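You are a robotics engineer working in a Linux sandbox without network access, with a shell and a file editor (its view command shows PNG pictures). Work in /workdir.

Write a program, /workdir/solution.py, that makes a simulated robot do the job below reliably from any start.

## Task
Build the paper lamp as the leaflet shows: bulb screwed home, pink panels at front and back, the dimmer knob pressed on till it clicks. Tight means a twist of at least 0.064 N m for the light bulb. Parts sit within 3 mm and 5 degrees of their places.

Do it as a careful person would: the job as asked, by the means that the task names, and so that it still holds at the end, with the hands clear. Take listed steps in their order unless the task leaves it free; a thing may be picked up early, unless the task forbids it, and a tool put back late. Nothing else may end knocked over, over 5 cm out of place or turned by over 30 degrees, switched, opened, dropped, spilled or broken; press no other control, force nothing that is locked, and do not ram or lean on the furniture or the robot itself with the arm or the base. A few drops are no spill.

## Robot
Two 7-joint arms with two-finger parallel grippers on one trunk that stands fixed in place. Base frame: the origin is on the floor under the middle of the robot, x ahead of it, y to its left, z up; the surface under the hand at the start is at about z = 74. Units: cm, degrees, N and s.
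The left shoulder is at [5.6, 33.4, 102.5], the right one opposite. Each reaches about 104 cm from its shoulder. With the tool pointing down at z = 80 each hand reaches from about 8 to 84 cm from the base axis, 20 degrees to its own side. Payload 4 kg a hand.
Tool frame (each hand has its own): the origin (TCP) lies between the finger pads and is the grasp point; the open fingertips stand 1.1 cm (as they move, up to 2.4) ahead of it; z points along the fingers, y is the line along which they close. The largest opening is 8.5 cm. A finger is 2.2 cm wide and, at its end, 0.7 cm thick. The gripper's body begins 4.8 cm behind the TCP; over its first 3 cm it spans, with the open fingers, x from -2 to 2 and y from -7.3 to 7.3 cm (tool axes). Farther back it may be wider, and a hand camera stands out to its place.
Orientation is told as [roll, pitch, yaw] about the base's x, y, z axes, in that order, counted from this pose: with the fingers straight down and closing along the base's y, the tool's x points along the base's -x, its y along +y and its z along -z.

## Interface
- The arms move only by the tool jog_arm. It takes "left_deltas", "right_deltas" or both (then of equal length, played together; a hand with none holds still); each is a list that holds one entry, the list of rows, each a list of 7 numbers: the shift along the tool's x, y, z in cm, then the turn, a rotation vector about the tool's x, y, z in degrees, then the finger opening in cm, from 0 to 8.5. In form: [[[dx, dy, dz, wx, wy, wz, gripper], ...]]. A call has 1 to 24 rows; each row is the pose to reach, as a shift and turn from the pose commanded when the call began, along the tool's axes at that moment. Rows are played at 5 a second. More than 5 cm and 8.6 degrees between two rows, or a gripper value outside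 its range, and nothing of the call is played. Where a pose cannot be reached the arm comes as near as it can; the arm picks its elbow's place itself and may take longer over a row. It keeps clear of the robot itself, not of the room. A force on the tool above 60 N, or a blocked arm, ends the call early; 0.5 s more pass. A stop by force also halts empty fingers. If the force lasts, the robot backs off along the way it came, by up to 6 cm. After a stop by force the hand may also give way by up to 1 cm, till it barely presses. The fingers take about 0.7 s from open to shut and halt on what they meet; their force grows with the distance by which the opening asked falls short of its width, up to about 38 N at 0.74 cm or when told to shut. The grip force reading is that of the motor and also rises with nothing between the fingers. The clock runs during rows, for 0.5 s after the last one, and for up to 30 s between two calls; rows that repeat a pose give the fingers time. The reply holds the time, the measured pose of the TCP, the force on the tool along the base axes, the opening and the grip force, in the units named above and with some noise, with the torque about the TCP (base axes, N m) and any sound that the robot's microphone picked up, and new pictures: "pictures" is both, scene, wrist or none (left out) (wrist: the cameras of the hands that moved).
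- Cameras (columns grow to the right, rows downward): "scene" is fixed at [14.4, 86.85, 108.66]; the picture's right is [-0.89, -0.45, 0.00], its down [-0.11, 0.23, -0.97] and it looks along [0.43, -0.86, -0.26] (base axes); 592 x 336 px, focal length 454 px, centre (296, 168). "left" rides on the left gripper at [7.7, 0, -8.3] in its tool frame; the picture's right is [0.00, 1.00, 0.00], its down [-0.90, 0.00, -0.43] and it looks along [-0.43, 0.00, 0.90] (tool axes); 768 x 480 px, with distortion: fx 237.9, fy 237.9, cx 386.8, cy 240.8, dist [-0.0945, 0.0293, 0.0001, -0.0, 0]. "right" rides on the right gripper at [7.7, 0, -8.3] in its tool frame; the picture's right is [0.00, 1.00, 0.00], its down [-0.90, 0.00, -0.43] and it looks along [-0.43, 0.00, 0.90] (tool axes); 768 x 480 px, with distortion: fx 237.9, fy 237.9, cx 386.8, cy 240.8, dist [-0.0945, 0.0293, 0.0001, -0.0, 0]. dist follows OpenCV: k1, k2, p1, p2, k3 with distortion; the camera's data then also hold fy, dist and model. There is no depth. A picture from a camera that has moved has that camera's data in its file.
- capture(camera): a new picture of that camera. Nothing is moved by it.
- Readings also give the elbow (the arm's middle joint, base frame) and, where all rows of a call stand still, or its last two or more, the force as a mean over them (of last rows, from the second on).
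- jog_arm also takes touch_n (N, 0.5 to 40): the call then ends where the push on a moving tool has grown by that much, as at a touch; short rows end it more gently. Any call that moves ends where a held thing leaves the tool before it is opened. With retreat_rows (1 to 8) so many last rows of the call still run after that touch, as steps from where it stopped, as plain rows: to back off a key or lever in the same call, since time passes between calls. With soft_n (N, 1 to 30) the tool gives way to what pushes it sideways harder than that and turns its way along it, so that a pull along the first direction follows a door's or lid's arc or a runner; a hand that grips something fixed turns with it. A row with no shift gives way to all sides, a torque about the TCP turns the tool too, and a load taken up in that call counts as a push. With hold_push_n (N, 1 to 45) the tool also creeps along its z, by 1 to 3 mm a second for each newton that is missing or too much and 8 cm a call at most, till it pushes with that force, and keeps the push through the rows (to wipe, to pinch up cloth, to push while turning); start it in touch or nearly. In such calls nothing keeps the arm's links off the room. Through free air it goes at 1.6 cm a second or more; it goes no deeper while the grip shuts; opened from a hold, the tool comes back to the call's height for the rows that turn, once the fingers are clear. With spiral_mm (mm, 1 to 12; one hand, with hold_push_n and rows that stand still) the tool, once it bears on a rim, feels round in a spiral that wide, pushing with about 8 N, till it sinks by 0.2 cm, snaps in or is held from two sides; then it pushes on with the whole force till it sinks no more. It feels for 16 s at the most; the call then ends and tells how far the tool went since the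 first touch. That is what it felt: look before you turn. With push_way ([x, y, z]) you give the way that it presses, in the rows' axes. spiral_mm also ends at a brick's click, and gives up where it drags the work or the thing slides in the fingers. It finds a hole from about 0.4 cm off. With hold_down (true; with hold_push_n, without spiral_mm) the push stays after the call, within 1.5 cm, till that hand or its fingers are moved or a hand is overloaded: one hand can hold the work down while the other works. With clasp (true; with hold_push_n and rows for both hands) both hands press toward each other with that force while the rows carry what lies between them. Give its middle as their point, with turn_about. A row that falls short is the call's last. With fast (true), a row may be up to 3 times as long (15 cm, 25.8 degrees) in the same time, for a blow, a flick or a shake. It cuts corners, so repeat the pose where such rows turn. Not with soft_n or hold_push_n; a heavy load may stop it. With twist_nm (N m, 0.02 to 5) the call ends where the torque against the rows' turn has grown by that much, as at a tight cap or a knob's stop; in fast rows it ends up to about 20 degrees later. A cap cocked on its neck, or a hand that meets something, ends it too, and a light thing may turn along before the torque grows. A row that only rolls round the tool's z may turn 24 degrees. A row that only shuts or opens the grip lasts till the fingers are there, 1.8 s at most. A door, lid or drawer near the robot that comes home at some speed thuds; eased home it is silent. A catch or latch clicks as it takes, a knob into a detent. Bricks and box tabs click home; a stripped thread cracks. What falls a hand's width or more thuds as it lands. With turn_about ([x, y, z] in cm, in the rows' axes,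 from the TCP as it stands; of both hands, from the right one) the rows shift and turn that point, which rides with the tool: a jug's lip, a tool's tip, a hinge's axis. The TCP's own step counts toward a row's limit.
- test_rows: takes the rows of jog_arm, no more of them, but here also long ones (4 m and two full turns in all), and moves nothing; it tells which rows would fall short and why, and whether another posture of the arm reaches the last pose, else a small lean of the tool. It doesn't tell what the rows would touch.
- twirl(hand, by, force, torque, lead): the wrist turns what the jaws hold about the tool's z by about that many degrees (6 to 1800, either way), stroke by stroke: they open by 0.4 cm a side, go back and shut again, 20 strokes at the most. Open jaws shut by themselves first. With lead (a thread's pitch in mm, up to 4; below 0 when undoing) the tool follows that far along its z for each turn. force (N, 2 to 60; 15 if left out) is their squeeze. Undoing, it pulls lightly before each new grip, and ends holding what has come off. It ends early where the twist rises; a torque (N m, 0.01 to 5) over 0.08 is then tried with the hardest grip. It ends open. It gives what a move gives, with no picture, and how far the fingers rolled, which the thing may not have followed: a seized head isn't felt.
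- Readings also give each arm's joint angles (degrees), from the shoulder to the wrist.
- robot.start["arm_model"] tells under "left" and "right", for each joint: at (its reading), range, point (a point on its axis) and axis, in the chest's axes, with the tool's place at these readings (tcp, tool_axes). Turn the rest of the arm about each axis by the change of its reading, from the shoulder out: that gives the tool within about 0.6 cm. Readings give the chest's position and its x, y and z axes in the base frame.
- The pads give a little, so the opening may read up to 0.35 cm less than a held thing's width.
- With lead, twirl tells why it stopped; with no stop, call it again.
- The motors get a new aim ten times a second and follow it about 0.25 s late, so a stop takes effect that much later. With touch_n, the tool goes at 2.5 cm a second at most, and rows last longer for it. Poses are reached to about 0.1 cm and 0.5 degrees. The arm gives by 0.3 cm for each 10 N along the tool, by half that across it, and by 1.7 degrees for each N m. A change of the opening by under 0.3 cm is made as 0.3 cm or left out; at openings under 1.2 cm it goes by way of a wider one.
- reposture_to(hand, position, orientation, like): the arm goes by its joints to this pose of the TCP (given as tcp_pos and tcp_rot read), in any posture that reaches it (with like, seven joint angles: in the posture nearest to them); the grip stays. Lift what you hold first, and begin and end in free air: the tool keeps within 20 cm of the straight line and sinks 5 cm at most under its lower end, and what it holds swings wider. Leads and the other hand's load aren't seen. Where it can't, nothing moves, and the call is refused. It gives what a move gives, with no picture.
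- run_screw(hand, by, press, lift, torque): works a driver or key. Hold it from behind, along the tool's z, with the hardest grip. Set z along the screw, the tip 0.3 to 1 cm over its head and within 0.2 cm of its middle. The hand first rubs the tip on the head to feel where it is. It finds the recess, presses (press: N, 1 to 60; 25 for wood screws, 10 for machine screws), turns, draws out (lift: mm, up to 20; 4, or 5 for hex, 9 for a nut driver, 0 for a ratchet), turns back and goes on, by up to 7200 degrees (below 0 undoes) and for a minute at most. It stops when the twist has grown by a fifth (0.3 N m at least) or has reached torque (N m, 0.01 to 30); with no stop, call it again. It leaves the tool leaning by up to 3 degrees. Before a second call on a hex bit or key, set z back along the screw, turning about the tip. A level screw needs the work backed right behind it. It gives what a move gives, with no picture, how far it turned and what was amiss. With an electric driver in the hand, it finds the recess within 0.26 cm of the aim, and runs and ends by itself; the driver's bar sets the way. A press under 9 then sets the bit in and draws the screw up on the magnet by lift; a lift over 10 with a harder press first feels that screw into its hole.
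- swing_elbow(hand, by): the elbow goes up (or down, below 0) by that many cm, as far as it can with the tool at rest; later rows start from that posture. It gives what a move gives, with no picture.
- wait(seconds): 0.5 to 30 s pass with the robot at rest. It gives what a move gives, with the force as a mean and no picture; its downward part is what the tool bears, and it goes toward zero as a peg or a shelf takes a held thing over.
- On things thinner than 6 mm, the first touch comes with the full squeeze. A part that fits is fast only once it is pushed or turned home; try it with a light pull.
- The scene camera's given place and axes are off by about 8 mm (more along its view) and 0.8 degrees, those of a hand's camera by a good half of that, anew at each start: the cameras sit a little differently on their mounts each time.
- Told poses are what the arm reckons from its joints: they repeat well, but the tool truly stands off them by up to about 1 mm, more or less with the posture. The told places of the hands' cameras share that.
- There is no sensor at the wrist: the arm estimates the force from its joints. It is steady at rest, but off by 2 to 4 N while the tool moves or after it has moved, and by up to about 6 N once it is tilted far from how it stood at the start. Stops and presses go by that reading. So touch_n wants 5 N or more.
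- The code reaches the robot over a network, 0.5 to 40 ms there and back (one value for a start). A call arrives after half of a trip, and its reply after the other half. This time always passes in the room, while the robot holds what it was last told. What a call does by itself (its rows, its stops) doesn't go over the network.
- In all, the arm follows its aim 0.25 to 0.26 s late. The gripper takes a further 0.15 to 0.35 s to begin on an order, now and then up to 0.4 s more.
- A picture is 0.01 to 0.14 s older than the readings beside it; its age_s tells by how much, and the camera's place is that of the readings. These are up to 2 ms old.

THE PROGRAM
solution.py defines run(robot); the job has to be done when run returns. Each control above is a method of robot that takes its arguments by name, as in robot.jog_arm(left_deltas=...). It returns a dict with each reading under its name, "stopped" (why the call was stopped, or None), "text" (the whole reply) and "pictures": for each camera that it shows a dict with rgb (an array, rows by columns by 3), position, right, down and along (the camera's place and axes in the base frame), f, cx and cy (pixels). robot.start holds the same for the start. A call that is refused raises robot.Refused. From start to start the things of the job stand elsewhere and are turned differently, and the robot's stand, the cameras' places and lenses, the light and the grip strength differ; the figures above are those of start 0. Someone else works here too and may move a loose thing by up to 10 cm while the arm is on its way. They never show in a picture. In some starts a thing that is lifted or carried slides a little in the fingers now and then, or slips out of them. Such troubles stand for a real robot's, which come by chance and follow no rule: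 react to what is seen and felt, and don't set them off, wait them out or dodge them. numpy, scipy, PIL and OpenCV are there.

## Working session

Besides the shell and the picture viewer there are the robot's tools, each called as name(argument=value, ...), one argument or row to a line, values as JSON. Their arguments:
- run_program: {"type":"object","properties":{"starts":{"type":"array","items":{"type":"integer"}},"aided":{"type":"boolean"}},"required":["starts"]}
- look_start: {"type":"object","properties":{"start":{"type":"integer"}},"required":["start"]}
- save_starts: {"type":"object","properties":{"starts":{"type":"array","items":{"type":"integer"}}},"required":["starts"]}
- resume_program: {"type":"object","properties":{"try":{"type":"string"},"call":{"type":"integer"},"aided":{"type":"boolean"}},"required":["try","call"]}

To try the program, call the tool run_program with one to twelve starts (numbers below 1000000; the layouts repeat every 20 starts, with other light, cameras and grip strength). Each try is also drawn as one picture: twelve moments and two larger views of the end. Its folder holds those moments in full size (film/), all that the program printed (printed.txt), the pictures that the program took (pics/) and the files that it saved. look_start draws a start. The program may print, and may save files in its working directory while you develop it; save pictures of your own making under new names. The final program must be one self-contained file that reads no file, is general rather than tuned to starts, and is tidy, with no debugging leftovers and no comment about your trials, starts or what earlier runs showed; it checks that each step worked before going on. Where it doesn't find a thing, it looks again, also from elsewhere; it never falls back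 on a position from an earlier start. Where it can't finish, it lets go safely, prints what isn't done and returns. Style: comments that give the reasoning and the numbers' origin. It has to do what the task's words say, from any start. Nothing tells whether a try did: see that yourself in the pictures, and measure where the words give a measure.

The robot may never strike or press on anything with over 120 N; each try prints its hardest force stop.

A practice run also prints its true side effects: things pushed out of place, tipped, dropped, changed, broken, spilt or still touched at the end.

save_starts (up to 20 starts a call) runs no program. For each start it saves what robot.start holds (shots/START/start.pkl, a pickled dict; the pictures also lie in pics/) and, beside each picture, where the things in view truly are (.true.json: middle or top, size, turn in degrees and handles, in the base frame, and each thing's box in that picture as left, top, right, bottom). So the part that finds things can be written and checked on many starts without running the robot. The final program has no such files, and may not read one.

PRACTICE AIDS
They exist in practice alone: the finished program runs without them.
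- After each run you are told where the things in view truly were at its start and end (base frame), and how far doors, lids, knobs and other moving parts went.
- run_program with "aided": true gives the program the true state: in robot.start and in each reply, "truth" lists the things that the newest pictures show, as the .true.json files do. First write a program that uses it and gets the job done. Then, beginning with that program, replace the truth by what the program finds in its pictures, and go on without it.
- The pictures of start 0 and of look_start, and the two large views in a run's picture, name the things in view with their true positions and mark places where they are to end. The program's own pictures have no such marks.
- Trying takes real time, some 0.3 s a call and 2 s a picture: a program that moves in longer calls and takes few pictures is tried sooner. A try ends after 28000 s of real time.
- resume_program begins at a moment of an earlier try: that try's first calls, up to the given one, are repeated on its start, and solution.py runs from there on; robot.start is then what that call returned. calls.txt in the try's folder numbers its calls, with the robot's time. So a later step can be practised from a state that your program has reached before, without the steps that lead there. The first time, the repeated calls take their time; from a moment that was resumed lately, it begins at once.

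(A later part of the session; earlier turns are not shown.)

```bash
cd /workdir && sed -n 381,740p src/f_job.py
```

```text
            hand.line(from_swing(np.r_[socket + aside * back + height * UP,
                                       tilt * np.cross(UP, back)[:2], twist * hand.side]))
            views.append(hand.look())
        hand.line(raised(hand.pose, 14))
        hand.travel(hand.home)
        mount, plinth = hand.mount, self.plinth.pose

        def place(start, x):
            hand.mount = mount @ to_pose(x[:6])
            self.plinth.pose = start @ shift(*x[6:9]) @ turn(z=x[9])
            for view in views:
                view.pose = view.tool @ hand.mount

        pairs = [(view, self.plinth) for view in views]
        spread, reaches = (0.5, 0.5, 1, 0.6, 0.6, 0.6, 1, 1, 0.2, 2), (16, 10, 6, 3, 2, 2)
        # The true fit has a support of over 0.9, one with an edge astray of up to 0.83.
        for start in starts_about(plinth, 1.2):
            if align(pairs, functools.partial(place, start), spread, reaches, []) > 0.87:
                return views
        place(plinth, np.zeros(10))
        return None

    def survey(self):
        """Calibrates the cameras and finds everything, the large things first."""
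        for hand in self.hands[::-1]:
            hand.take_working_posture()
        to_do, views = list(self.hands), []
        for _ in range(3):
            self.views = []
            self.find(self.plinth, spread=(1.5, 1.5, 0.5, 1, 1, 6))
            self.plinth.pose = levelled(self.plinth.pose)
            self.plinth.local[2, 3] = self.table + PLINTH_THICK
            while to_do and (taken := self.calibrate(to_do[0])):
                views.append(taken[2])
                to_do.pop(0)
            if not to_do:
                break
        else:
            raise Unfinished("the pictures of the plinth do not agree")
        self.table, self.views = self.plinth.pose[2, 3] - PLINTH_THICK, views
        for lookout in LOOKOUTS[:2]:
            self.look_from(lookout)
        leaflet = Thing("leaflet", LEAFLET)     # only in the way, so it need not be found
        if locate(leaflet, self.views, self.table, self.things + [leaflet]):
            self.things.append(leaflet)
        for post in self.posts:
            post.stands_true = True
        self.find(self.holder, self.posts)
        self.find(self.rack, self.panels)
        self.sort_panels()
        for part in (self.frame, self.lid, self.bulb, self.knob):
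            self.find(part)

    def sort_panels(self):
        """Puts the two white panels before the two pink ones. In the rack they hide each other,
        so it may take views from more sides."""
        for _ in range(3):
            shares = {panel: pinkness(panel, self.views, self.things) for panel in self.panels}
            self.panels.sort(key=shares.get)
            if shares[self.panels[2]] - shares[self.panels[1]] > 0.28:
                for panel, colour in zip(self.panels, ("white", "white", "pink", "pink")):
                    panel.name = f"{colour} panel"
                return
            self.look_around(self.rack.pose[:3, 3])
            confirm(self.rack, self.views, self.things)
        raise Unfinished("the panels' colours cannot be told apart")

    def look_around(self, point):
        """New views of a spot from five sides and from above. The hands stay over 20 cm from
        the table, since something there is not where it is taken to be."""
        self.views = []
        target = np.r_[point[:2], self.table + 5]
        for azimuth, tilts in ((180, [5]), *itertools.product(range(90, 271, 45), [(25, 40)])):
            options = []
            for hand, *aim in itertools.product(self.hands, tilts, (34, 39), range(0, 360, 45)):
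                pose = hand.aiming(target, azimuth, *aim)
                if hand.strain(pose) < 5 and hand.gaps([pose]).min() > 3:
                    options.append((hand.strain(pose) - aim[0] / 10, hand, pose))
            for _, hand, pose in sorted(options, key=lambda option: option[0]):
                if hand.travel(pose):
                    hand.grip(8.5)
                    self.views.append(hand.look())
                    break

    def watch(self, hand, part, poses, elsewhere=False):
        """Sends the other hand to where its camera sees the part and the lamp well, clear of the
        poses that the hand will take. It looks along the fingers' closing direction, since a part
        can only slip across that; with `elsewhere`, from another side than it does now."""
        watcher, target = hand.other, part.pose[:3, 3]
        taken = elsewhere * watcher.pose[:3, 2]
        watcher.grip(8.5)
        options = []
        for aim in itertools.product(range(60, 301, 20), (35, 50, 62), (25, 33), range(0, 360, 60)):
            pose = watcher.aiming(target, *aim)
            strain = watcher.strain(pose)
            if (strain < 3.5 and hand.gap_to_other([hand.pose, *poses], pose) > 5
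                    and watcher.gaps([pose]).min() > 2.5):
                view = watcher.imagine(pose, [hand.body(), watcher.body(pose)])
                options.append((0.4 * strain + aim[2] / 10 + 4 * (taken @ pose[:3, 2]) ** 2
                                - 2.5 * (hand.pose[:3, 1] @ pose[:3, 2]) ** 2
                                - 5 * view.in_sight(part, self.things)
                                - 2 * view.in_sight(self.plinth, self.things), pose))
        for _, pose in sorted(options, key=lambda option: option[0])[:15]:
            if watcher.travel(pose, push=False):
                break

    def view_lamp(self, hand):
        """Two new views, with the lamp placed by the hand's own and the other hung on the lamp.
        The top frame hides the lamp from the hand that holds it; then the other view is first
        hung on the frame, and helps to place the lamp."""
        own, side, things = hand.look(), hand.other.look(), self.things
        helps = (hand.held is self.frame
                 and fit([own], self.frame, things, FRAMES.play, hand.pose) > FOUND
                 and anchor(side, self.frame, things) > GLIMPSED)
        before = self.plinth.pose = levelled(self.plinth.pose)
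        spread = 0.5, 0.5, 0.1, 0.2, 0.2, 1
        if fit([own, side] if helps else [own], self.plinth, things, spread) < GLIMPSED:
            self.plinth.pose = before
            raise Setback("the plinth is not where it was")
        return [own, side] if anchor(side, self.plinth, things) > GLIMPSED else [own]

    def take_stock(self, part, slots=()):
        """After a setback: finds the part, and what stands about it, in new pictures. It may be
        in one of the slots near which it was last, or rest on the table, or lie anyhow."""
        things = self.things
        self.things = others = [thing for thing in things if thing is not part]
        spot, may_rest = part.pose[:3, 3], part.shape in RESTS
        self.look_around(spot)
        for thing in (self.plinth, self.holder, self.rack):
            # Beyond 45 cm from the spot a thing shows too small to be measured well.
            in_sight = sum(view.in_sight(thing, others) > 0.4 for view in self.views)
            if (in_sight > 1 and norm(thing.pose[:3, 3] - spot) < 45
                    and not confirm(thing, self.views, others)):
                locate(thing, self.views, self.table, others)
        in_slots = [pose for slot in slots for pose in poses_in_slot(slot.pose)
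                    if (slot.carrier or not may_rest) and norm(slot.pose[:2, 3] - spot[:2]) < 8]
        # In an empty slot the neighbours' edges can lend a support of up to 0.5.
        self.search(part, lambda: (
            locate_among(in_slots, part, self.views, things, least=0.67)
            or may_rest and locate(part, self.views, self.table, things)
            or locate_among(filled_poses(part.shape, self.views, spot, self.table, others),
                            part, self.views, things)))
        self.things = things

    def lay_out(self, part, seat):
        """Moves a part that lies badly to a free place, turned so that it is easy to take to its
        seat. Gives the transfer there, planned, or None."""
        others = [thing for thing in self.things if thing is not part]
        points = carry(part.pose, part.shape.outline)
        lying = shift(*-points.mean(0)[:2], self.table - points[:, 2].min()) @ part.pose

        def crowding(spot):
            middle = np.r_[spot, self.table + 1]
            room = min(room_about(middle, others), part.shape.radius + 7)
            return norm(middle - self.plinth.pose[:3, 3]) / 10 - room

        spots = []
        for spot in sorted(itertools.product(range(37, 62, 3), range(-45, 46, 3)), key=crowding):
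            if len(spots) < 5 and all(norm(np.subtract(spot, other)) > 8 for other in spots):
                spots.append(spot)
        stand_in, places = copy.copy(part), []
        self.things = others
        for spot, turned in itertools.product(spots, every(45)):
            stand_in.carrier, stand_in.local = None, shift(*spot) @ turned @ lying
            if room_about(carry(stand_in.pose, part.shape.outline), others) > 2:
                for there in Transfer(self, part, stand_in.pose).options()[:1]:
                    for onward in Transfer(self, stand_in, seat, self.plinth).options()[:1]:
                        places.append((onward[0] + there[0] / 2, stand_in.pose))
        self.things = others + [part]
        for _, place in sorted(places, key=lambda entry: entry[0])[:8]:
            transfer = Transfer(self, part, place)
            if transfer.plan():
                return transfer
        return None

    def nudge(self, part):
        """Pushes a part that has come to lie against something into the open, and tells whether
        there was a way to. The shut fingertips reach over that thing and behind the part's top."""
        others = [thing for thing in self.things if thing is not part]
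        points = carry(part.pose, part.shape.outline)
        top = points[points[:, 2] > points[:, 2].max() - 0.2].mean(0)
        if top[2] > self.table + 5:     # it stands, and would fall over
            return False
        options = []
        for angle in range(0, 360, 20):
            way = turn(z=angle)[:3, 0]
            room = room_about(points + 3 * way, others)
            for hand, back, depth, tilt, twist in itertools.product(
                    self.hands if room > 0.5 else (), (2.7, 3.3), (1.5, 0.9, 0.5), (0, 15, 30),
                    range(angle, angle + 360, 90)):
                tips = np.r_[top - back * way - depth * UP, tilt * np.cross(UP, way)[:2], twist]
                start = from_swing(tips) @ shift(z=-fingertip(0))
                path = [above(start, APPROACH), start, shift(*4 * way) @ start]
                gap = min(hand.gaps([start], 0).min(), hand.gaps(path, 0, [part]).min())
                effort = max(map(hand.strain, path)) / 2 - room - depth - 2 * min(gap, 0.5)
                if gap > 0.1 and effort < np.inf:
                    options.append((effort, hand, path))
        for _, hand, (high, start, end) in sorted(options, key=lambda option: option[0])[:20]:
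            hand.grip(0)
            if hand.travel(high):
                if hand.line(start, 0.4, touch_n=6):
                    hand.line(end, 0.12, touch_n=8)     # so slowly that a bulb does not roll on
                hand.line(raised(hand.pose, APPROACH), 1.0)
                return True
        return False

    def mount(self, part, seat):
        """Sets a part into its seat. One that no hand can take there as it lies is first laid
        out anew or nudged, and so is the bulb, once, if the arm would be near its limits."""
        most_effort = 5.5 if part.kind is BULBS else np.inf
        for _ in range(8):
            for hand in self.hands:
                hand.unwind()
            transfer = Transfer(self, part, seat, self.plinth)
            try:
                if transfer.plan(most_effort):
                    transfer.pick()
                    transfer.insert()
                    transfer.release()
                    transfer.check()
                    return
                most_effort, reason = np.inf, f"neither hand has a clear way with the {part.name}"
                if not part.carrier and (aside := self.lay_out(part, seat)):
                    transfer = aside
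                    transfer.pick()
                    transfer.set_down(transfer.place.pose)
                    self.take_stock(part)
                elif not part.carrier and not transfer.plan() and self.nudge(part):
                    self.take_stock(part)
            except Setback as setback:
                reason = str(setback)
                print(f"Setback: {reason}.")
                transfer.back_off()
                self.take_stock(part, (transfer.place, transfer.origin))
                if transfer.place.carrier and transfer.is_seated():
                    return
        raise Unfinished(reason)

    def go_over(self, part, height, level, opening):
        """Takes a hand, fingers down, to a height above a level over a part's seat, and measures
        the lamp from there. Gives the hand, and the tool's pose at that level."""
        def pose(yaw):
            return tool_pose(carry(self.plinth.pose, part.local[:3, 3]) + level * UP, yaw=yaw)

        def effort(option):
            hand, yaw = option
            room = hand.gaps([pose(yaw)], opening, [self.bulb, self.knob]).min()
            way = norm(hand.swing - hand.swing_at(pose(yaw)))
            return hand.strain(pose(yaw)) + 3 * max(0, 2 - room) + way / 200

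        for hand in self.hands:
            hand.unwind()
        for hand, yaw in sorted(itertools.product(self.hands, range(0, 360, 30)), key=effort)[:12]:
            hand.grip(opening)
            if hand.travel(raised(pose(yaw), height)):
                self.watch(hand, part, [pose(yaw) @ turned for turned in every(45)])
                self.view_lamp(hand)
                hand.settle(raised(pose(yaw), height))
                return hand, pose(yaw)
        raise Setback(f"neither hand gets over the {part.name}")

    def screw_bulb(self):
        """Turns the bulb until it is tight, and measures that it has gone down its thread."""
        hand, goal = self.go_over(self.bulb, 5, 0.65, 5.5)
        if not hand.lower(5, 0.5, 8):
            hand.line(raised(hand.pose, 5), 1.5)
            raise Setback("the hand met something over the bulb")
        hand.settle(goal)
        # The thread takes about three turns of 2.6 mm. 0.08 N m is a quarter over the twist
        # asked for, and the most that the robot tries without its hardest grip on the glass.
        tight = any("twist" in (self.do("twirl", hand=hand.name, by=720, force=15, torque=0.08,
                                        lead=2.6)["stopped"] or "") for _ in range(3))
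        hand.grip(5.5)
        hand.line(raised(hand.pose, 5), 1.5)
        self.bulb.local = shift(z=BULB_HOME)
        support = fit(self.view_lamp(hand), self.bulb, self.things, (0.2, 0.2, 0.5, 2, 2, 0))
        height = self.bulb.local[2, 3]
        self.bulb.local = shift(z=np.clip(height, BULB_HOME, BULB_LOOSE))
        if not tight or support < GLIMPSED or height > BULB_HOME + 0.3:
            raise Setback("the bulb is not screwed home")

    def press_knob(self):
        """Pushes the knob down with the shut fingers until its click is heard."""
        hand, _ = self.go_over(self.knob, 1.5, KNOB_HIGH + fingertip(0), 0)
        hand.lower(2.2, 0.2, 6)
        # Each step adds about 4 N; the task names 45 N at most, and the arm stops at 60 N.
        for _ in range(20):
            if "snap" in self.heard or norm(hand.reading("force")) > 53:
                break
            hand.line(raised(hand.pose, -0.2))
        hand.line(raised(hand.pose, 6), 1.0)
        if "snap" not in self.heard:
            raise Setback("the knob has not clicked")

    def persist(self, step):
        """Tries a step on the lamp up to three times, with a new look at the plinth in between."""
        for _ in range(3):
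            try:
                return step()
            except Setback as setback:
                reason = str(setback)
                print(f"Setback: {reason}.")
                self.look_around(self.plinth.pose[:3, 3])
                if not confirm(self.plinth, self.views, self.things):
                    self.find(self.plinth)
        raise Unfinished(reason)

    def build(self):
        """Works through the leaflet, and yields the name of each step once it is done."""
        self.survey()
        self.mount(self.bulb, shift(z=BULB_LOOSE))
        self.persist(self.screw_bulb)
        yield "bulb"
        self.heard = ""
        self.mount(self.knob, shift(SHAFT_X, 0, 0.15))
        self.persist(self.press_knob)
        yield "knob"
        # The post nearest to the lamp goes first, so that the others are not in its way.
        posts = sorted(self.posts, key=lambda post: norm((post.pose - self.plinth.pose)[:2, 3]))
        for post, (a, b) in zip(posts, CORNERS):
            self.mount(post, shift(a * POST_PITCH, b * POST_PITCH))
        yield "posts"
        for panel, y in zip(self.panels[:2], (POST_PITCH, -POST_PITCH)):
            self.mount(panel, shift(0, y))
        yield "white panels"
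        for panel, x in zip(self.panels[2:], (POST_PITCH, -POST_PITCH)):
            self.mount(panel, shift(x) @ turn(z=90))
        yield "pink panels"
        self.mount(self.frame, shift(z=POST_BODY))
        yield "top frame"
        self.mount(self.lid, shift(z=POST_BODY + FRAME_THICK))
        yield "lid"

    def withdraw(self):
        """Takes both hands away from the work; what one still holds is set down first."""
        for hand in self.hands:
            with contextlib.suppress(Setback, self.robot.Refused):
                if hand.held:
                    hand.lower(hand.pose[2, 3] - self.table, 0.3, 5)
                    hand.let_loose()
                    hand.grip(hand.reading("opening") + 1.5)
                if not hand.travel(hand.home):
                    hand.take_working_posture()


def run(robot):
    bench = Bench(robot)
    to_do = ["bulb", "knob", "posts", "white panels", "pink panels", "top frame", "lid"]
    try:
        for step in bench.build():
            to_do.remove(step)
        print("The lamp is built.")
    except (Unfinished, robot.Refused) as reason:
        print(f"Stopped: {reason}. Not done: {', '.join(to_do)}.")
    bench.withdraw()
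```

```bash
cd /workdir && cp -r src tmp/src_v23 && python3 - <<'E'
import re
p='src/f_job.py'; s=open(p).read()
old='''        """Sets a part into its seat. One that no hand can take there as it lies is first laid
        out anew or nudged, and so is the bulb, once, if the arm would be near its limits."""'''
new='''        """Sets a part into its seat. If no hand can take it there as it lies, it is first laid
        out anew, or else nudged. The bulb is also laid out, once, rather than taken to the socket
        with the arm near its limits."""'''
assert old in s
open(p,'w').write(s.replace(old,new))
E
dev/mk.sh dev/wrap.py; cat dev/wrap.py | head -80; cat dev/lg.sh
```

```text
1967 solution.py


# ---- development logging (not part of the final file)
import pickle as _pickle, time as _time, traceback as _tb
np.set_printoptions(precision=2, suppress=True, linewidth=200)
_LOG = []
_T0 = _time.process_time()
_OUT = []
_print = print


def print(*a):
    _OUT.append(' '.join(str(x) for x in a))


_run = run
_look = Hand.look
_B = []


def _logged_look(self):
    view = _look(self)
    b = self.bench
    _LOG.append(dict(arm=self.name, jpg=cv2.imencode('.png', view.rgb.astype(np.uint8))[1], lens=view.lens, tool=view.tool, mount=self.mount,
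                     hands=[(h.pose, h.reading('opening')) for h in b.hands], t=b.state['time_s'], call=b.robot.n, truth=b.robot.truth,
                     things=[(t.name, [k for k, v in globals().items() if v is t.shape][0], t.pose, t.carrier.name if t.carrier else None) for t in b.things]))
    view.index = len(_LOG) - 1
    print('   look', view.index, self.name, 'call', b.robot.n, 't', b.state['time_s'], self.swing.round(1), 'q', np.round(self.reading('joint angles')).astype(int), self.wrist_angles(self.pose).round(), 'elbow', round(self.reading('elbow')[2]))
    return view


Hand.look = _logged_look


_S = [0, 0]
_fit, _fit_from, _anchor, _align = fit, fit_from, anchor, align


def fit(*a, **k):
    _S[0] = _fit(*a, **k)
    return _S[0]


def fit_from(*a, **k):
    _S[0] = _fit_from(*a, **k)
    return _S[0]


def align(*a, **k):
    _S[1] = _align(*a, **k)
    return _S[1]


def _trace(cls, name, before=None, after=None):
    inner = getattr(cls, name) if cls else globals()[name]

    def outer(*a, **k):
        memo = before(*a) if before else None
        try:
            result = inner(*a, **k)
        except Setback:
            print('  ! in', name, 'support %.2f' % _S[0])
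            raise
        if after:
            after(result, memo, *a)
        return result
    setattr(cls, name, outer) if cls else globals().__setitem__(name, outer)


def _seen(t):
    s = t.part.carrier if t.kind in (POSTS, PANELS) else t.part
    return s and s.pose


def _truth(b, part):
    key = part.name.split()[-1]
    seen = {(tuple(x['centre']), x['yaw'], x['tilt']) for l in _LOG[-6:] for x in l['truth'] or () if key in x['name'] and 'holder' not in x['name']}
    c = carry(part.pose, part.shape.middle)
    return sorted(seen, key=lambda x: norm(x[0] - c))[:1]

#!/bin/bash
# compact log: lg.sh RUN_DIR [from-pattern]
sed -e 's/  */ /g' -e 's/\[ /[/g' -e 's/ \]/]/g' -e "s/stopped in row \([0-9]*\) ([a-z]* hand): the force on the tool changed by.*/touch \1/" /workdir/runs/$1/debug.txt | grep -v -e "touch [0-9]*$" -e "\['stops so far: [0-9]*'\]" | cut -c1-${W:-150}
```

run_program(
  starts=[5033,5035,222,240,241,243,245,247,249,251,254,258],
)

```text
start 5033: the program ran to its end; ended at 1154 s after 963 calls; force stops 0; side effects: none; picture: runs/039_start5033/film.png
truly, at the start (base frame, cm): grooved post middle [63.7, 31.6, 83.2], turned -88.0 degrees; grooved post middle [63.8, 26.4, 83.2], turned -88.0 degrees; grooved post middle [64.0, 21.2, 83.2], turned -88.0 degrees; grooved post middle [64.1, 16.0, 83.2], turned -88.0 degrees; pink lamp panel middle [58.2, -26.6, 81.5], turned 27.0 degrees; white lamp panel middle [60.4, -31.1, 81.5], turned 27.0 degrees; pink lamp panel middle [62.5, -35.1, 81.5], turned 27.0 degrees; white lamp panel middle [64.8, -39.6, 81.5], turned 27.0 degrees; top frame middle [46.4, 21.1, 74.6], turned 116.0 degrees; lamp lid middle [49.5, 38.2, 75.6], turned -174.0 degrees; light bulb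 middle [51.7, 8.0, 75.4], turned -167.0 degrees; dimmer knob middle [39.5, -18.5, 74.8], turned -153.0 degrees; lamp plinth middle [50.9, -5.0, 76.2], turned -90.0 degrees; panel holder middle [61.5, -33.1, 75.3], turned -63.0 degrees; post holder middle [64.0, 21.1, 75.1], turned -88.0 degrees; lamp leaflet middle [84.8, -10.7, 87.3], turned -89.0 degrees
truly, at the end (base frame, cm): grooved post middle [47.7, 0.2, 83.6], turned -90.0 degrees; grooved post middle [47.7, -10.2, 83.6], turned 0.0 degrees; grooved post middle [58.1, 0.1, 83.6], turned 0.0 degrees; grooved post middle [58.1, -10.3, 83.6], turned 0.0 degrees; pink lamp panel middle [47.7, -5.1, 83.5], turned 89.0 degrees; white lamp panel middle [52.8, -10.2, 83.5], turned 0.0 degrees; top frame middle [52.9, -5.0, 91.2], turned 180.0 degrees; lamp lid middle [52.9, -5.0, 92.8], turned -180.0 degrees; dimmer knob middle [43.7, -5.0, 77.5], turned 122.0 degrees; panel holder middle [61.4, -33.0, 75.3], turned -63.0 degrees; post holder middle [64.0, 21.1, 75.1], turned -88.0 degrees; lamp plinth middle [50.9, -5.1, 76.2], turned -90.0 degrees
Setback: the knob does not go into its seat.
The lamp is built.
calls 963 pictures 173 real 1707 cpu 100

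start 5035: the program ran to its end; ended at 1017 s after 777 calls; force stops 0; side effects: none; picture: runs/039_start5035/film.png
truly, at the start (base frame, cm): grooved post middle [62.8, 40.3, 83.2], turned -97.0 degrees; grooved post middle [62.2, 35.1, 83.2], turned -97.0 degrees; grooved post middle [61.6, 30.0, 83.2], turned -97.0 degrees; grooved post middle [61.0, 24.8, 83.2], turned -97.0 degrees; pink lamp panel middle [56.0, -16.1, 81.5], turned -4.0 degrees; white lamp panel middle [55.6, -21.1, 81.5], turned -4.0 degrees; pink lamp panel middle [55.3, -25.7, 81.5], turned -4.0 degrees; white lamp panel middle [54.9, -30.6, 81.5], turned -4.0 degrees; top frame middle [38.0, 18.8, 74.6], turned 7.0 degrees; lamp lid middle [31.9, 40.1, 75.6], turned 36.0 degrees; light bulb middle [49.3, 17.2, 75.4], turned 140.0 degrees; dimmer knob middle [34.5, -13.7, 74.8], turned 174.0 degrees; post holder middle [61.6, 29.9, 75.1], turned -97.0 degrees; lamp plinth middle [45.9, 0.0, 76.2], turned -90.0 degrees; panel holder middle [55.4, -23.4, 75.3], turned -94.0 degrees; beige kit box middle [81.9, 52.0, 77.5], turned -87.0 degrees
truly, at the end (base frame, cm): grooved post middle [42.7, 5.1, 83.6], turned -89.0 degrees; grooved post middle [42.8, -5.3, 83.6], turned 0.0 degrees; grooved post middle [53.1, 5.2, 83.6], turned 0.0 degrees; grooved post middle [53.2, -5.2, 83.6], turned 0.0 degrees; pink lamp panel middle [42.8, -0.1, 83.5], turned 90.0 degrees; white lamp panel middle [48.0, -5.2, 83.5], turned 1.0 degrees; white lamp panel middle [47.9, 5.2, 83.5], turned 0.0 degrees; top frame middle [48.0, 0.0, 91.2], turned 90.0 degrees; lamp lid middle [48.0, 0.0, 92.7], turned 180.0 degrees; dimmer knob middle [38.8, -0.1, 77.5], turned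 -95.0 degrees; panel holder middle [55.5, -23.2, 75.3], turned -94.0 degrees; post holder middle [61.6, 29.9, 75.1], turned -97.0 degrees; lamp leaflet middle [76.4, -13.4, 87.3], turned -93.0 degrees
The lamp is built.
calls 777 pictures 143 real 1463 cpu 107

start 222: the program ran to its end; ended at 926 s after 700 calls; force stops 0; side effects: none; picture: runs/039_start222/film.png
truly, at the start (base frame, cm): grooved post middle [59.9, 27.7, 83.2], turned -91.0 degrees; grooved post middle [59.8, 22.5, 83.2], turned -91.0 degrees; grooved post middle [59.8, 17.3, 83.2], turned -91.0 degrees; grooved post middle [59.7, 12.1, 83.2], turned -91.0 degrees; pink lamp panel middle [58.9, -21.0, 81.5], turned -1.0 degrees; white lamp panel middle [58.8, -26.0, 81.5], turned -1.0 degrees; pink lamp panel middle [58.7, -30.6, 81.5], turned -1.0 degrees; white lamp panel middle [58.6, -35.6, 81.5], turned -1.0 degrees; top frame middle [35.7, 15.5, 74.6], turned -75.0 degrees; lamp lid middle [42.8, 30.1, 75.6], turned 4.0 degrees; light bulb middle [51.6, 7.5, 75.4], turned -38.0 degrees; dimmer knob middle [33.9, -19.2, 74.8], turned -95.0 degrees; panel holder middle [58.8, -28.3, 75.3], turned -91.0 degrees; lamp plinth middle [45.9, -5.0, 76.2], turned -90.0 degrees; post holder middle [59.8, 17.2, 75.1], turned -91.0 degrees; lamp leaflet middle [77.9, -2.3, 87.3], turned -91.0 degrees
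truly, at the end (base frame, cm): grooved post middle [42.7, 0.2, 83.6], turned -90.0 degrees; grooved post middle [42.8, -10.2, 83.6], turned 0.0 degrees; grooved post middle [53.1, 0.3, 83.6], turned 0.0 degrees; grooved post middle [53.2, -10.1, 83.6], turned 0.0 degrees; pink lamp panel middle [42.8, -5.0, 83.5], turned 90.0 degrees; white lamp panel middle [48.0, -10.1, 83.5], turned 0.0 degrees; top frame middle [48.0, -4.9, 91.2], turned 0.0 degrees; lamp lid middle [48.0, -4.9, 92.7], turned -180.0 degrees; dimmer knob middle [38.8, -5.0, 77.5], turned 177.0 degrees; panel holder middle [58.8, -28.3, 75.3], turned -90.0 degrees; post holder middle [59.8, 17.2, 75.1], turned -91.0 degrees; lamp plinth middle [46.0, -4.9, 76.2], turned -90.0 degrees
The lamp is built.
calls 700 pictures 128 real 1331 cpu 87

start 240: the program ran to its end; ended at 1019 s after 778 calls; force stops 0; side effects: none; picture: runs/039_start240/film.png
truly, at the start (base frame, cm): grooved post middle [70.1, 30.5, 83.2], turned -92.0 degrees; grooved post middle [69.9, 25.3, 83.2], turned -92.0 degrees; grooved post middle [69.7, 20.1, 83.2], turned -92.0 degrees; grooved post middle [69.5, 14.9, 83.2], turned -92.0 degrees; pink lamp panel middle [64.8, -29.5, 81.5], turned -7.0 degrees; white lamp panel middle [64.2, -34.5, 81.5], turned -7.0 degrees; pink lamp panel middle [63.6, -39.0, 81.5], turned -7.0 degrees; white lamp panel middle [62.9, -44.0, 81.5], turned -7.0 degrees; top frame middle [44.3, 16.5, 74.6], turned 113.0 degrees; lamp lid middle [45.6, 38.5, 75.6], turned -13.0 degrees; light bulb middle [57.0, 11.5, 75.4], turned -174.0 degrees; dimmer knob middle [61.0, -22.2, 74.8], turned -132.0 degrees; lamp plinth middle [55.9, -5.0, 76.2], turned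 -90.0 degrees; post holder middle [69.7, 20.0, 75.1], turned -92.0 degrees; panel holder middle [63.9, -36.7, 75.3], turned -97.0 degrees; lamp leaflet middle [90.2, -0.4, 87.3], turned -95.0 degrees
truly, at the end (base frame, cm): grooved post middle [52.7, 0.2, 83.6], turned -90.0 degrees; grooved post middle [52.7, -10.2, 83.6], turned 0.0 degrees; grooved post middle [63.1, 0.2, 83.6], turned 0.0 degrees; grooved post middle [63.1, -10.2, 83.6], turned 1.0 degrees; pink lamp panel middle [52.7, -5.1, 83.5], turned 90.0 degrees; white lamp panel middle [57.8, -10.2, 83.5], turned 0.0 degrees; top frame middle [57.9, -5.0, 91.2], turned -180.0 degrees; lamp lid middle [57.9, -5.0, 92.7], turned -180.0 degrees; dimmer knob middle [48.7, -5.0, 77.5], turned -175.0 degrees; panel holder middle [63.8, -36.9, 75.3], turned -98.0 degrees; post holder middle [69.7, 20.0, 75.1], turned -92.0 degrees; lamp plinth middle [55.9, -5.0, 76.2], turned -90.0 degrees
The lamp is built.
calls 778 pictures 136 real 1500 cpu 111

start 241: the program ran to its end; ended at 915 s after 710 calls; force stops 0; side effects: none; picture: runs/039_start241/film.png
truly, at the start (base frame, cm): grooved post middle [59.3, 33.3, 83.2], turned -80.0 degrees; grooved post middle [60.1, 28.2, 83.2], turned -80.0 degrees; grooved post middle [61.0, 23.0, 83.2], turned -80.0 degrees; grooved post middle [61.9, 17.9, 83.2], turned -80.0 degrees; pink lamp panel middle [60.0, -29.8, 81.5], turned -30.0 degrees; white lamp panel middle [57.5, -34.1, 81.5], turned -30.0 degrees; pink lamp panel middle [55.1, -38.1, 81.5], turned -30.0 degrees; white lamp panel middle [52.6, -42.4, 81.5], turned -30.0 degrees; top frame middle [33.9, 19.9, 74.6], turned -72.0 degrees; lamp lid middle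 [40.4, 38.8, 75.6], turned 24.0 degrees; light bulb middle [50.1, 9.1, 75.4], turned -134.0 degrees; dimmer knob middle [33.4, -18.1, 74.8], turned 54.0 degrees; post holder middle [61.0, 22.9, 75.1], turned -80.0 degrees; lamp plinth middle [45.9, -5.0, 76.2], turned -90.0 degrees; panel holder middle [56.3, -36.1, 75.3], turned -120.0 degrees; lamp leaflet middle [80.3, -1.2, 87.3], turned -95.0 degrees
truly, at the end (base frame, cm): grooved post middle [42.8, 0.3, 83.6], turned -91.0 degrees; grooved post middle [42.7, -10.2, 83.6], turned 0.0 degrees; grooved post middle [53.2, 0.2, 83.6], turned -2.0 degrees; grooved post middle [53.1, -10.3, 83.6], turned 0.0 degrees; pink lamp panel middle [42.7, -4.9, 83.5], turned 90.0 degrees; white lamp panel middle [47.9, -10.2, 83.5], turned -1.0 degrees; white lamp panel middle [48.0, 0.3, 83.5], turned 0.0 degrees; top frame middle [47.9, -5.0, 91.2], turned 0.0 degrees; lamp lid middle [47.9, -5.0, 92.8], turned 180.0 degrees; dimmer knob middle [38.7, -4.9, 77.5], turned -37.0 degrees; panel holder middle [56.2, -36.2, 75.3], turned -119.0 degrees; post holder middle [61.0, 22.9, 75.1], turned -80.0 degrees; lamp plinth middle [45.9, -5.0, 76.2], turned -90.0 degrees
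The lamp is built.
calls 710 pictures 128 real 1304 cpu 76

start 243: the program ran to its end; ended at 923 s after 702 calls; force stops 0; side effects: none; picture: runs/039_start243/film.png
truly, at the start (base frame, cm): grooved post middle [67.0, 26.2, 83.2], turned -88.0 degrees; grooved post middle [67.2, 21.0, 83.2], turned -88.0 degrees; grooved post middle [67.4, 15.8, 83.2], turned -88.0 degrees; grooved post middle [67.6, 10.6, 83.2], turned -88.0 degrees; pink lamp panel middle [65.1, -31.7, 81.5], turned -24.0 degrees; white lamp panel middle [63.1, -36.3, 81.5], turned -24.0 degrees; pink lamp panel middle [61.2, -40.5, 81.5], turned -24.0 degrees; white lamp panel middle [59.2, -45.1, 81.5], turned -24.0 degrees; top frame middle [40.2, 11.0, 74.6], turned 5.0 degrees; lamp lid middle [54.4, 29.5, 75.6], turned -153.0 degrees; light bulb middle [67.8, 5.0, 77.7], turned -88.0 degrees; dimmer knob middle [38.6, -26.6, 74.8], turned -23.0 degrees; lamp plinth middle [50.9, -10.0, 76.2], turned -90.0 degrees; post holder middle [67.4, 15.7, 75.1], turned -88.0 degrees; panel holder middle [62.1, -38.4, 75.3], turned -114.0 degrees
truly, at the end (base frame, cm): grooved post middle [47.7, -4.8, 83.6], turned -90.0 degrees; grooved post middle [47.7, -15.2, 83.6], turned 0.0 degrees; grooved post middle [58.1, -4.8, 83.6], turned 0.0 degrees; grooved post middle [58.1, -15.2, 83.6], turned -179.0 degrees; pink lamp panel middle [47.7, -10.1, 83.5], turned 90.0 degrees; white lamp panel middle [52.9, -15.2, 83.5], turned 1.0 degrees; white lamp panel middle [52.9, -4.8, 83.5], turned 0.0 degrees; top frame middle [52.9, -10.0, 91.2], turned 0.0 degrees; lamp lid middle [53.0, -10.0, 92.8], turned 90.0 degrees; dimmer knob middle [43.7, -10.0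, 77.5], turned -111.0 degrees; panel holder middle [62.1, -38.4, 75.3], turned -114.0 degrees; lamp plinth middle [50.9, -10.0, 76.2], turned -90.0 degrees; post holder middle [67.4, 15.7, 75.1], turned -88.0 degrees
The lamp is built.
calls 702 pictures 128 real 1338 cpu 74

start 245: the program ran to its end; ended at 965 s after 750 calls; force stops 0; side effects: none; picture: runs/039_start245/film.png
truly, at the start (base frame, cm): grooved post middle [66.8, 27.2, 83.2], turned -94.0 degrees; grooved post middle [66.5, 22.0, 83.2], turned -94.0 degrees; grooved post middle [66.1, 16.8, 83.2], turned -94.0 degrees; grooved post middle [65.8, 11.6, 83.2], turned -94.0 degrees; pink lamp panel middle [53.9, -26.6, 81.5], turned 10.0 degrees; white lamp panel middle [54.7, -31.5, 81.5], turned 10.0 degrees; pink lamp panel middle [55.5, -36.0, 81.5], turned 10.0 degrees; white lamp panel middle [56.4, -41.0, 81.5], turned 10.0 degrees; top frame middle [43.7, 13.7, 74.6], turned -121.0 degrees; lamp lid middle [55.1, 38.9, 75.6], turned -112.0 degrees; light bulb middle [65.4, 6.0, 77.7], turned -94.0 degrees; dimmer knob middle [42.7, -24.1, 74.8], turned 112.0 degrees; lamp plinth middle [50.9, -10.0, 76.2], turned -90.0 degrees; panel holder middle [55.1, -33.8, 75.3], turned -80.0 degrees; lamp leaflet middle [77.6, -22.0, 87.3], turned -82.0 degrees; post holder middle [66.1, 16.7, 75.1], turned -94.0 degrees
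truly, at the end (base frame, cm): grooved post middle [47.8, -4.7, 83.6], turned -91.0 degrees; grooved post middle [47.7, -15.1, 83.6], turned 0.0 degrees; grooved post middle [58.2, -4.8, 83.6], turned -1.0 degrees; grooved post middle [58.1, -15.2, 83.6], turned 180.0 degrees; pink lamp panel middle [47.7, -9.9, 83.5], turned 89.0 degrees; white lamp panel middle [52.8, -15.1, 83.5], turned -1.0 degrees; top frame middle [53.0, -10.0, 91.2], turned 179.0 degrees; lamp lid middle [52.9, -10.0, 92.7], turned 89.0 degrees; dimmer knob middle [43.7, -9.9, 77.5], turned 25.0 degrees; panel holder middle [55.1, -33.7, 75.3], turned -80.0 degrees; lamp plinth middle [50.9, -9.9, 76.2], turned -91.0 degrees; post holder middle [66.1, 16.7, 75.1], turned -94.0 degrees; lamp leaflet middle [77.6, -22.0, 87.3], turned -82.0 degrees
Setback: the top frame is not where it was.
The lamp is built.
calls 750 pictures 137 real 1394 cpu 81

start 247: the program ran to its end; ended at 1075 s after 790 calls; force stops 0; side effects: none; picture: runs/039_start247/film.png
truly, at the start (base frame, cm): grooved post middle [60.6, 33.0, 83.2], turned -89.0 degrees; grooved post middle [60.7, 27.8, 83.2], turned -89.0 degrees; grooved post middle [60.7, 22.6, 83.2], turned -89.0 degrees; grooved post middle [60.8, 17.4, 83.2], turned -89.0 degrees; pink lamp panel middle [50.3, -24.1, 81.5], turned 15.0 degrees; white lamp panel middle [51.6, -28.9, 81.5], turned 15.0 degrees; pink lamp panel middle [52.9, -33.3, 81.5], turned 15.0 degrees; white lamp panel middle [54.2, -38.1, 81.5], turned 15.0 degrees; top frame middle [40.5, 20.9, 74.6], turned 168.0 degrees; lamp lid middle [40.5, 40.4, 75.6], turned 10.0 degrees; light bulb middle [51.9, 20.3, 75.4], turned -145.0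 degrees; dimmer knob middle [39.9, -19.6, 74.8], turned -92.0 degrees; lamp plinth middle [50.9, 0.0, 76.2], turned -90.0 degrees; post holder middle [60.7, 22.5, 75.1], turned -89.0 degrees
truly, at the end (base frame, cm): grooved post middle [47.7, 5.2, 83.6], turned -90.0 degrees; grooved post middle [47.7, -5.2, 83.6], turned 0.0 degrees; grooved post middle [58.1, 5.2, 83.6], turned 0.0 degrees; grooved post middle [58.1, -5.2, 83.6], turned 1.0 degrees; pink lamp panel middle [47.7, 0.0, 83.5], turned 90.0 degrees; white lamp panel middle [52.9, -5.2, 83.5], turned 0.0 degrees; top frame middle [52.9, 0.0, 91.2], turned -90.0 degrees; lamp lid middle [52.9, 0.0, 92.7], turned 179.0 degrees; dimmer knob middle [43.7, 0.1, 77.5], turned 177.0 degrees; panel holder middle [52.2, -30.9, 75.3], turned -75.0 degrees; post holder middle [60.7, 22.5, 75.1], turned -89.0 degrees
The lamp is built.
calls 790 pictures 142 real 1536 cpu 101

start 249: the program ran to its end; ended at 1037 s after 803 calls; force stops 0; side effects: none; picture: runs/039_start249/film.png
truly, at the start (base frame, cm): grooved post middle [62.6, 28.4, 83.2], turned -90.0 degrees; grooved post middle [62.6, 23.2, 83.2], turned -90.0 degrees; grooved post middle [62.5, 18.0, 83.2], turned -90.0 degrees; grooved post middle [62.5, 12.8, 83.2], turned -90.0 degrees; pink lamp panel middle [54.9, -17.6, 81.5], turned 7.0 degrees; white lamp panel middle [55.5, -22.6, 81.5], turned 7.0 degrees; pink lamp panel middle [56.1, -27.1, 81.5], turned 7.0 degrees; white lamp panel middle [56.7, -32.1, 81.5], turned 7.0 degrees; top frame middle [38.1, 17.3, 74.6], turned -108.0 degrees; lamp lid middle [30.2, 33.0, 75.6], turned -164.0 degrees; light bulb middle [51.2, 18.7, 75.4], turned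 130.0 degrees; dimmer knob middle [36.9, -15.2, 74.8], turned -145.0 degrees; lamp plinth middle [45.9, 0.0, 76.2], turned -90.0 degrees; panel holder middle [55.8, -24.9, 75.3], turned -83.0 degrees; post holder middle [62.5, 17.9, 75.1], turned -90.0 degrees; lamp leaflet middle [79.9, -7.0, 87.3], turned -86.0 degrees
truly, at the end (base frame, cm): grooved post middle [42.7, 5.2, 83.6], turned -90.0 degrees; grooved post middle [42.7, -5.2, 83.6], turned 0.0 degrees; grooved post middle [53.1, 5.1, 83.6], turned 0.0 degrees; grooved post middle [53.1, -5.2, 83.6], turned 0.0 degrees; pink lamp panel middle [42.8, 0.0, 83.5], turned 90.0 degrees; white lamp panel middle [47.9, -5.2, 83.5], turned 0.0 degrees; top frame middle [48.0, -0.1, 91.2], turned -90.0 degrees; lamp lid middle [48.0, -0.1, 92.8], turned -1.0 degrees; dimmer knob middle [38.7, 0.0, 77.5], turned 127.0 degrees; panel holder middle [55.7, -24.7, 75.3], turned -84.0 degrees; post holder middle [62.5, 17.9, 75.1], turned -90.0 degrees
Setback: the top frame is not where it was.
The lamp is built.
calls 803 pictures 148 real 1557 cpu 107

start 251: the program ran to its end; ended at 1020 s after 774 calls; force stops 0; side effects: none; picture: runs/039_start251/film.png
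truly, at the start (base frame, cm): grooved post middle [67.7, 31.3, 83.2], turned -80.0 degrees; grooved post middle [68.6, 26.2, 83.2], turned -80.0 degrees; grooved post middle [69.5, 21.1, 83.2], turned -80.0 degrees; grooved post middle [70.4, 15.9, 83.2], turned -80.0 degrees; pink lamp panel middle [64.9, -23.0, 81.5], turned 7.0 degrees; white lamp panel middle [65.5, -27.9, 81.5], turned 7.0 degrees; pink lamp panel middle [66.1, -32.5, 81.5], turned 7.0 degrees; white lamp panel middle [66.8, -37.4, 81.5], turned 7.0 degrees; top frame middle [49.1, 9.9, 74.6], turned 100.0 degrees; lamp lid middle [44.8, 24.6, 75.6], turned -6.0 degrees; light bulb middle [69.7, 3.4, 75.4], turned -168.0 degrees; dimmer knob middle [43.7, -21.4, 74.8], turned -168.0 degrees; lamp plinth middle [55.9, -10.0, 76.2], turned -90.0 degrees; post holder middle [69.5, 21.0, 75.1], turned -80.0 degrees; panel holder middle [65.8, -30.2, 75.3], turned -83.0 degrees; lamp leaflet middle [89.9, -15.1, 87.3], turned -89.0 degrees
truly, at the end (base frame, cm): grooved post middle [52.7, -4.8, 83.6], turned -90.0 degrees; grooved post middle [52.7, -15.2, 83.6], turned 0.0 degrees; grooved post middle [63.1, -4.9, 83.6], turned 0.0 degrees; grooved post middle [63.1, -15.2, 83.6], turned 0.0 degrees; pink lamp panel middle [52.6, -10.1, 83.5], turned 90.0 degrees; white lamp panel middle [57.9, -15.3, 83.5], turned 0.0 degrees; top frame middle [57.9, -10.0, 91.2], turned 90.0 degrees; lamp lid middle [57.9, -10.1, 92.8], turned -90.0 degrees; dimmer knob middle [48.7, -10.0, 77.5], turned 147.0 degrees; panel holder middle [65.8, -30.3, 75.3], turned -83.0 degrees; post holder middle [69.5, 21.0, 75.1], turned -80.0 degrees; lamp plinth middle [55.9, -10.0, 76.2], turned -90.0 degrees
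The lamp is built.
calls 774 pictures 135 real 1521 cpu 103

start 254: the program ran to its end; ended at 1009 s after 779 calls; force stops 0; side effects: none; picture: runs/039_start254/film.png
truly, at the start (base frame, cm): grooved post middle [70.5, 38.3, 83.2], turned -94.0 degrees; grooved post middle [70.1, 33.1, 83.2], turned -94.0 degrees; grooved post middle [69.7, 27.9, 83.2], turned -94.0 degrees; grooved post middle [69.4, 22.7, 83.2], turned -94.0 degrees; pink lamp panel middle [65.7, -24.1, 81.5], turned -16.0 degrees; white lamp panel middle [64.3, -28.9, 81.5], turned -16.0 degrees; pink lamp panel middle [63.1, -33.3, 81.5], turned -16.0 degrees; white lamp panel middle [61.7, -38.1, 81.5], turned -16.0 degrees; top frame middle [43.8, 17.3, 74.6], turned 101.0 degrees; lamp lid middle [55.0, 34.8, 75.6], turned 176.0 degrees; light bulb middle [56.3, 13.2, 75.4], turned -167.0 degrees; dimmer knob middle [44.5, -15.8, 74.8], turned -85.0 degrees; post holder middle [69.7, 27.8, 75.1], turned -94.0 degrees; lamp plinth middle [55.9, 0.0, 76.2], turned -90.0 degrees; panel holder middle [63.7, -31.1, 75.3], turned -106.0 degrees
truly, at the end (base frame, cm): grooved post middle [52.7, 5.2, 83.6], turned -90.0 degrees; grooved post middle [52.7, -5.2, 83.6], turned 0.0 degrees; grooved post middle [63.1, 5.2, 83.6], turned 0.0 degrees; grooved post middle [63.1, -5.2, 83.6], turned 0.0 degrees; pink lamp panel middle [52.8, 0.0, 83.5], turned 90.0 degrees; white lamp panel middle [57.9, 5.1, 83.5], turned 0.0 degrees; top frame middle [57.9, 0.0, 91.2], turned -180.0 degrees; lamp lid middle [57.9, 0.0, 92.7], turned -180.0 degrees; dimmer knob middle [48.7, 0.0, 77.5], turned -129.0 degrees; panel holder middle [63.6, -31.1, 75.3],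 turned -106.0 degrees; post holder middle [69.7, 27.8, 75.1], turned -94.0 degrees
The lamp is built.
calls 779 pictures 136 real 1505 cpu 108

start 258: the program ran to its end; ended at 997 s after 759 calls; force stops 0; side effects: none; picture: runs/039_start258/film.png
truly, at the start (base frame, cm): grooved post middle [65.8, 35.2, 83.2], turned -82.0 degrees; grooved post middle [66.6, 30.0, 83.2], turned -82.0 degrees; grooved post middle [67.3, 24.9, 83.2], turned -82.0 degrees; grooved post middle [68.1, 19.7, 83.2], turned -82.0 degrees; pink lamp panel middle [61.6, -19.6, 81.5], turned 15.0 degrees; white lamp panel middle [62.9, -24.4, 81.5], turned 15.0 degrees; pink lamp panel middle [64.1, -28.8, 81.5], turned 15.0 degrees; white lamp panel middle [65.4, -33.7, 81.5], turned 15.0 degrees; top frame middle [46.8, 22.3, 74.6], turned -144.0 degrees; lamp lid middle [41.2, 43.1, 75.6], turned -136.0 degrees; light bulb middle [59.3, 20.7, 75.4], turned 126.0 degrees; dimmer knob middle [42.0, -13.9, 74.8], turned 17.0 degrees; post holder middle [67.3, 24.8, 75.1], turned -82.0 degrees; lamp plinth middle [55.9, 0.0, 76.2], turned -90.0 degrees
truly, at the end (base frame, cm): grooved post middle [52.7, 5.2, 83.6], turned -91.0 degrees; grooved post middle [52.7, -5.2, 83.6], turned 0.0 degrees; grooved post middle [63.1, 5.2, 83.6], turned 0.0 degrees; grooved post middle [63.1, -5.2, 83.6], turned -1.0 degrees; white lamp panel middle [57.9, -5.2, 83.5], turned 0.0 degrees; pink lamp panel middle [52.7, 0.0, 83.5], turned 90.0 degrees; top frame middle [57.9, 0.0, 91.2], turned -90.0 degrees; lamp lid middle [57.9, 0.0, 92.7], turned 90.0 degrees; dimmer knob middle [48.7, 0.0, 77.5], turned -72.0 degrees; panel holder middle [63.4, -26.5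, 75.3], turned -76.0 degrees; post holder middle [67.3, 24.8, 75.1], turned -82.0 degrees
The lamp is built.
calls 759 pictures 134 real 1477 cpu 83
```

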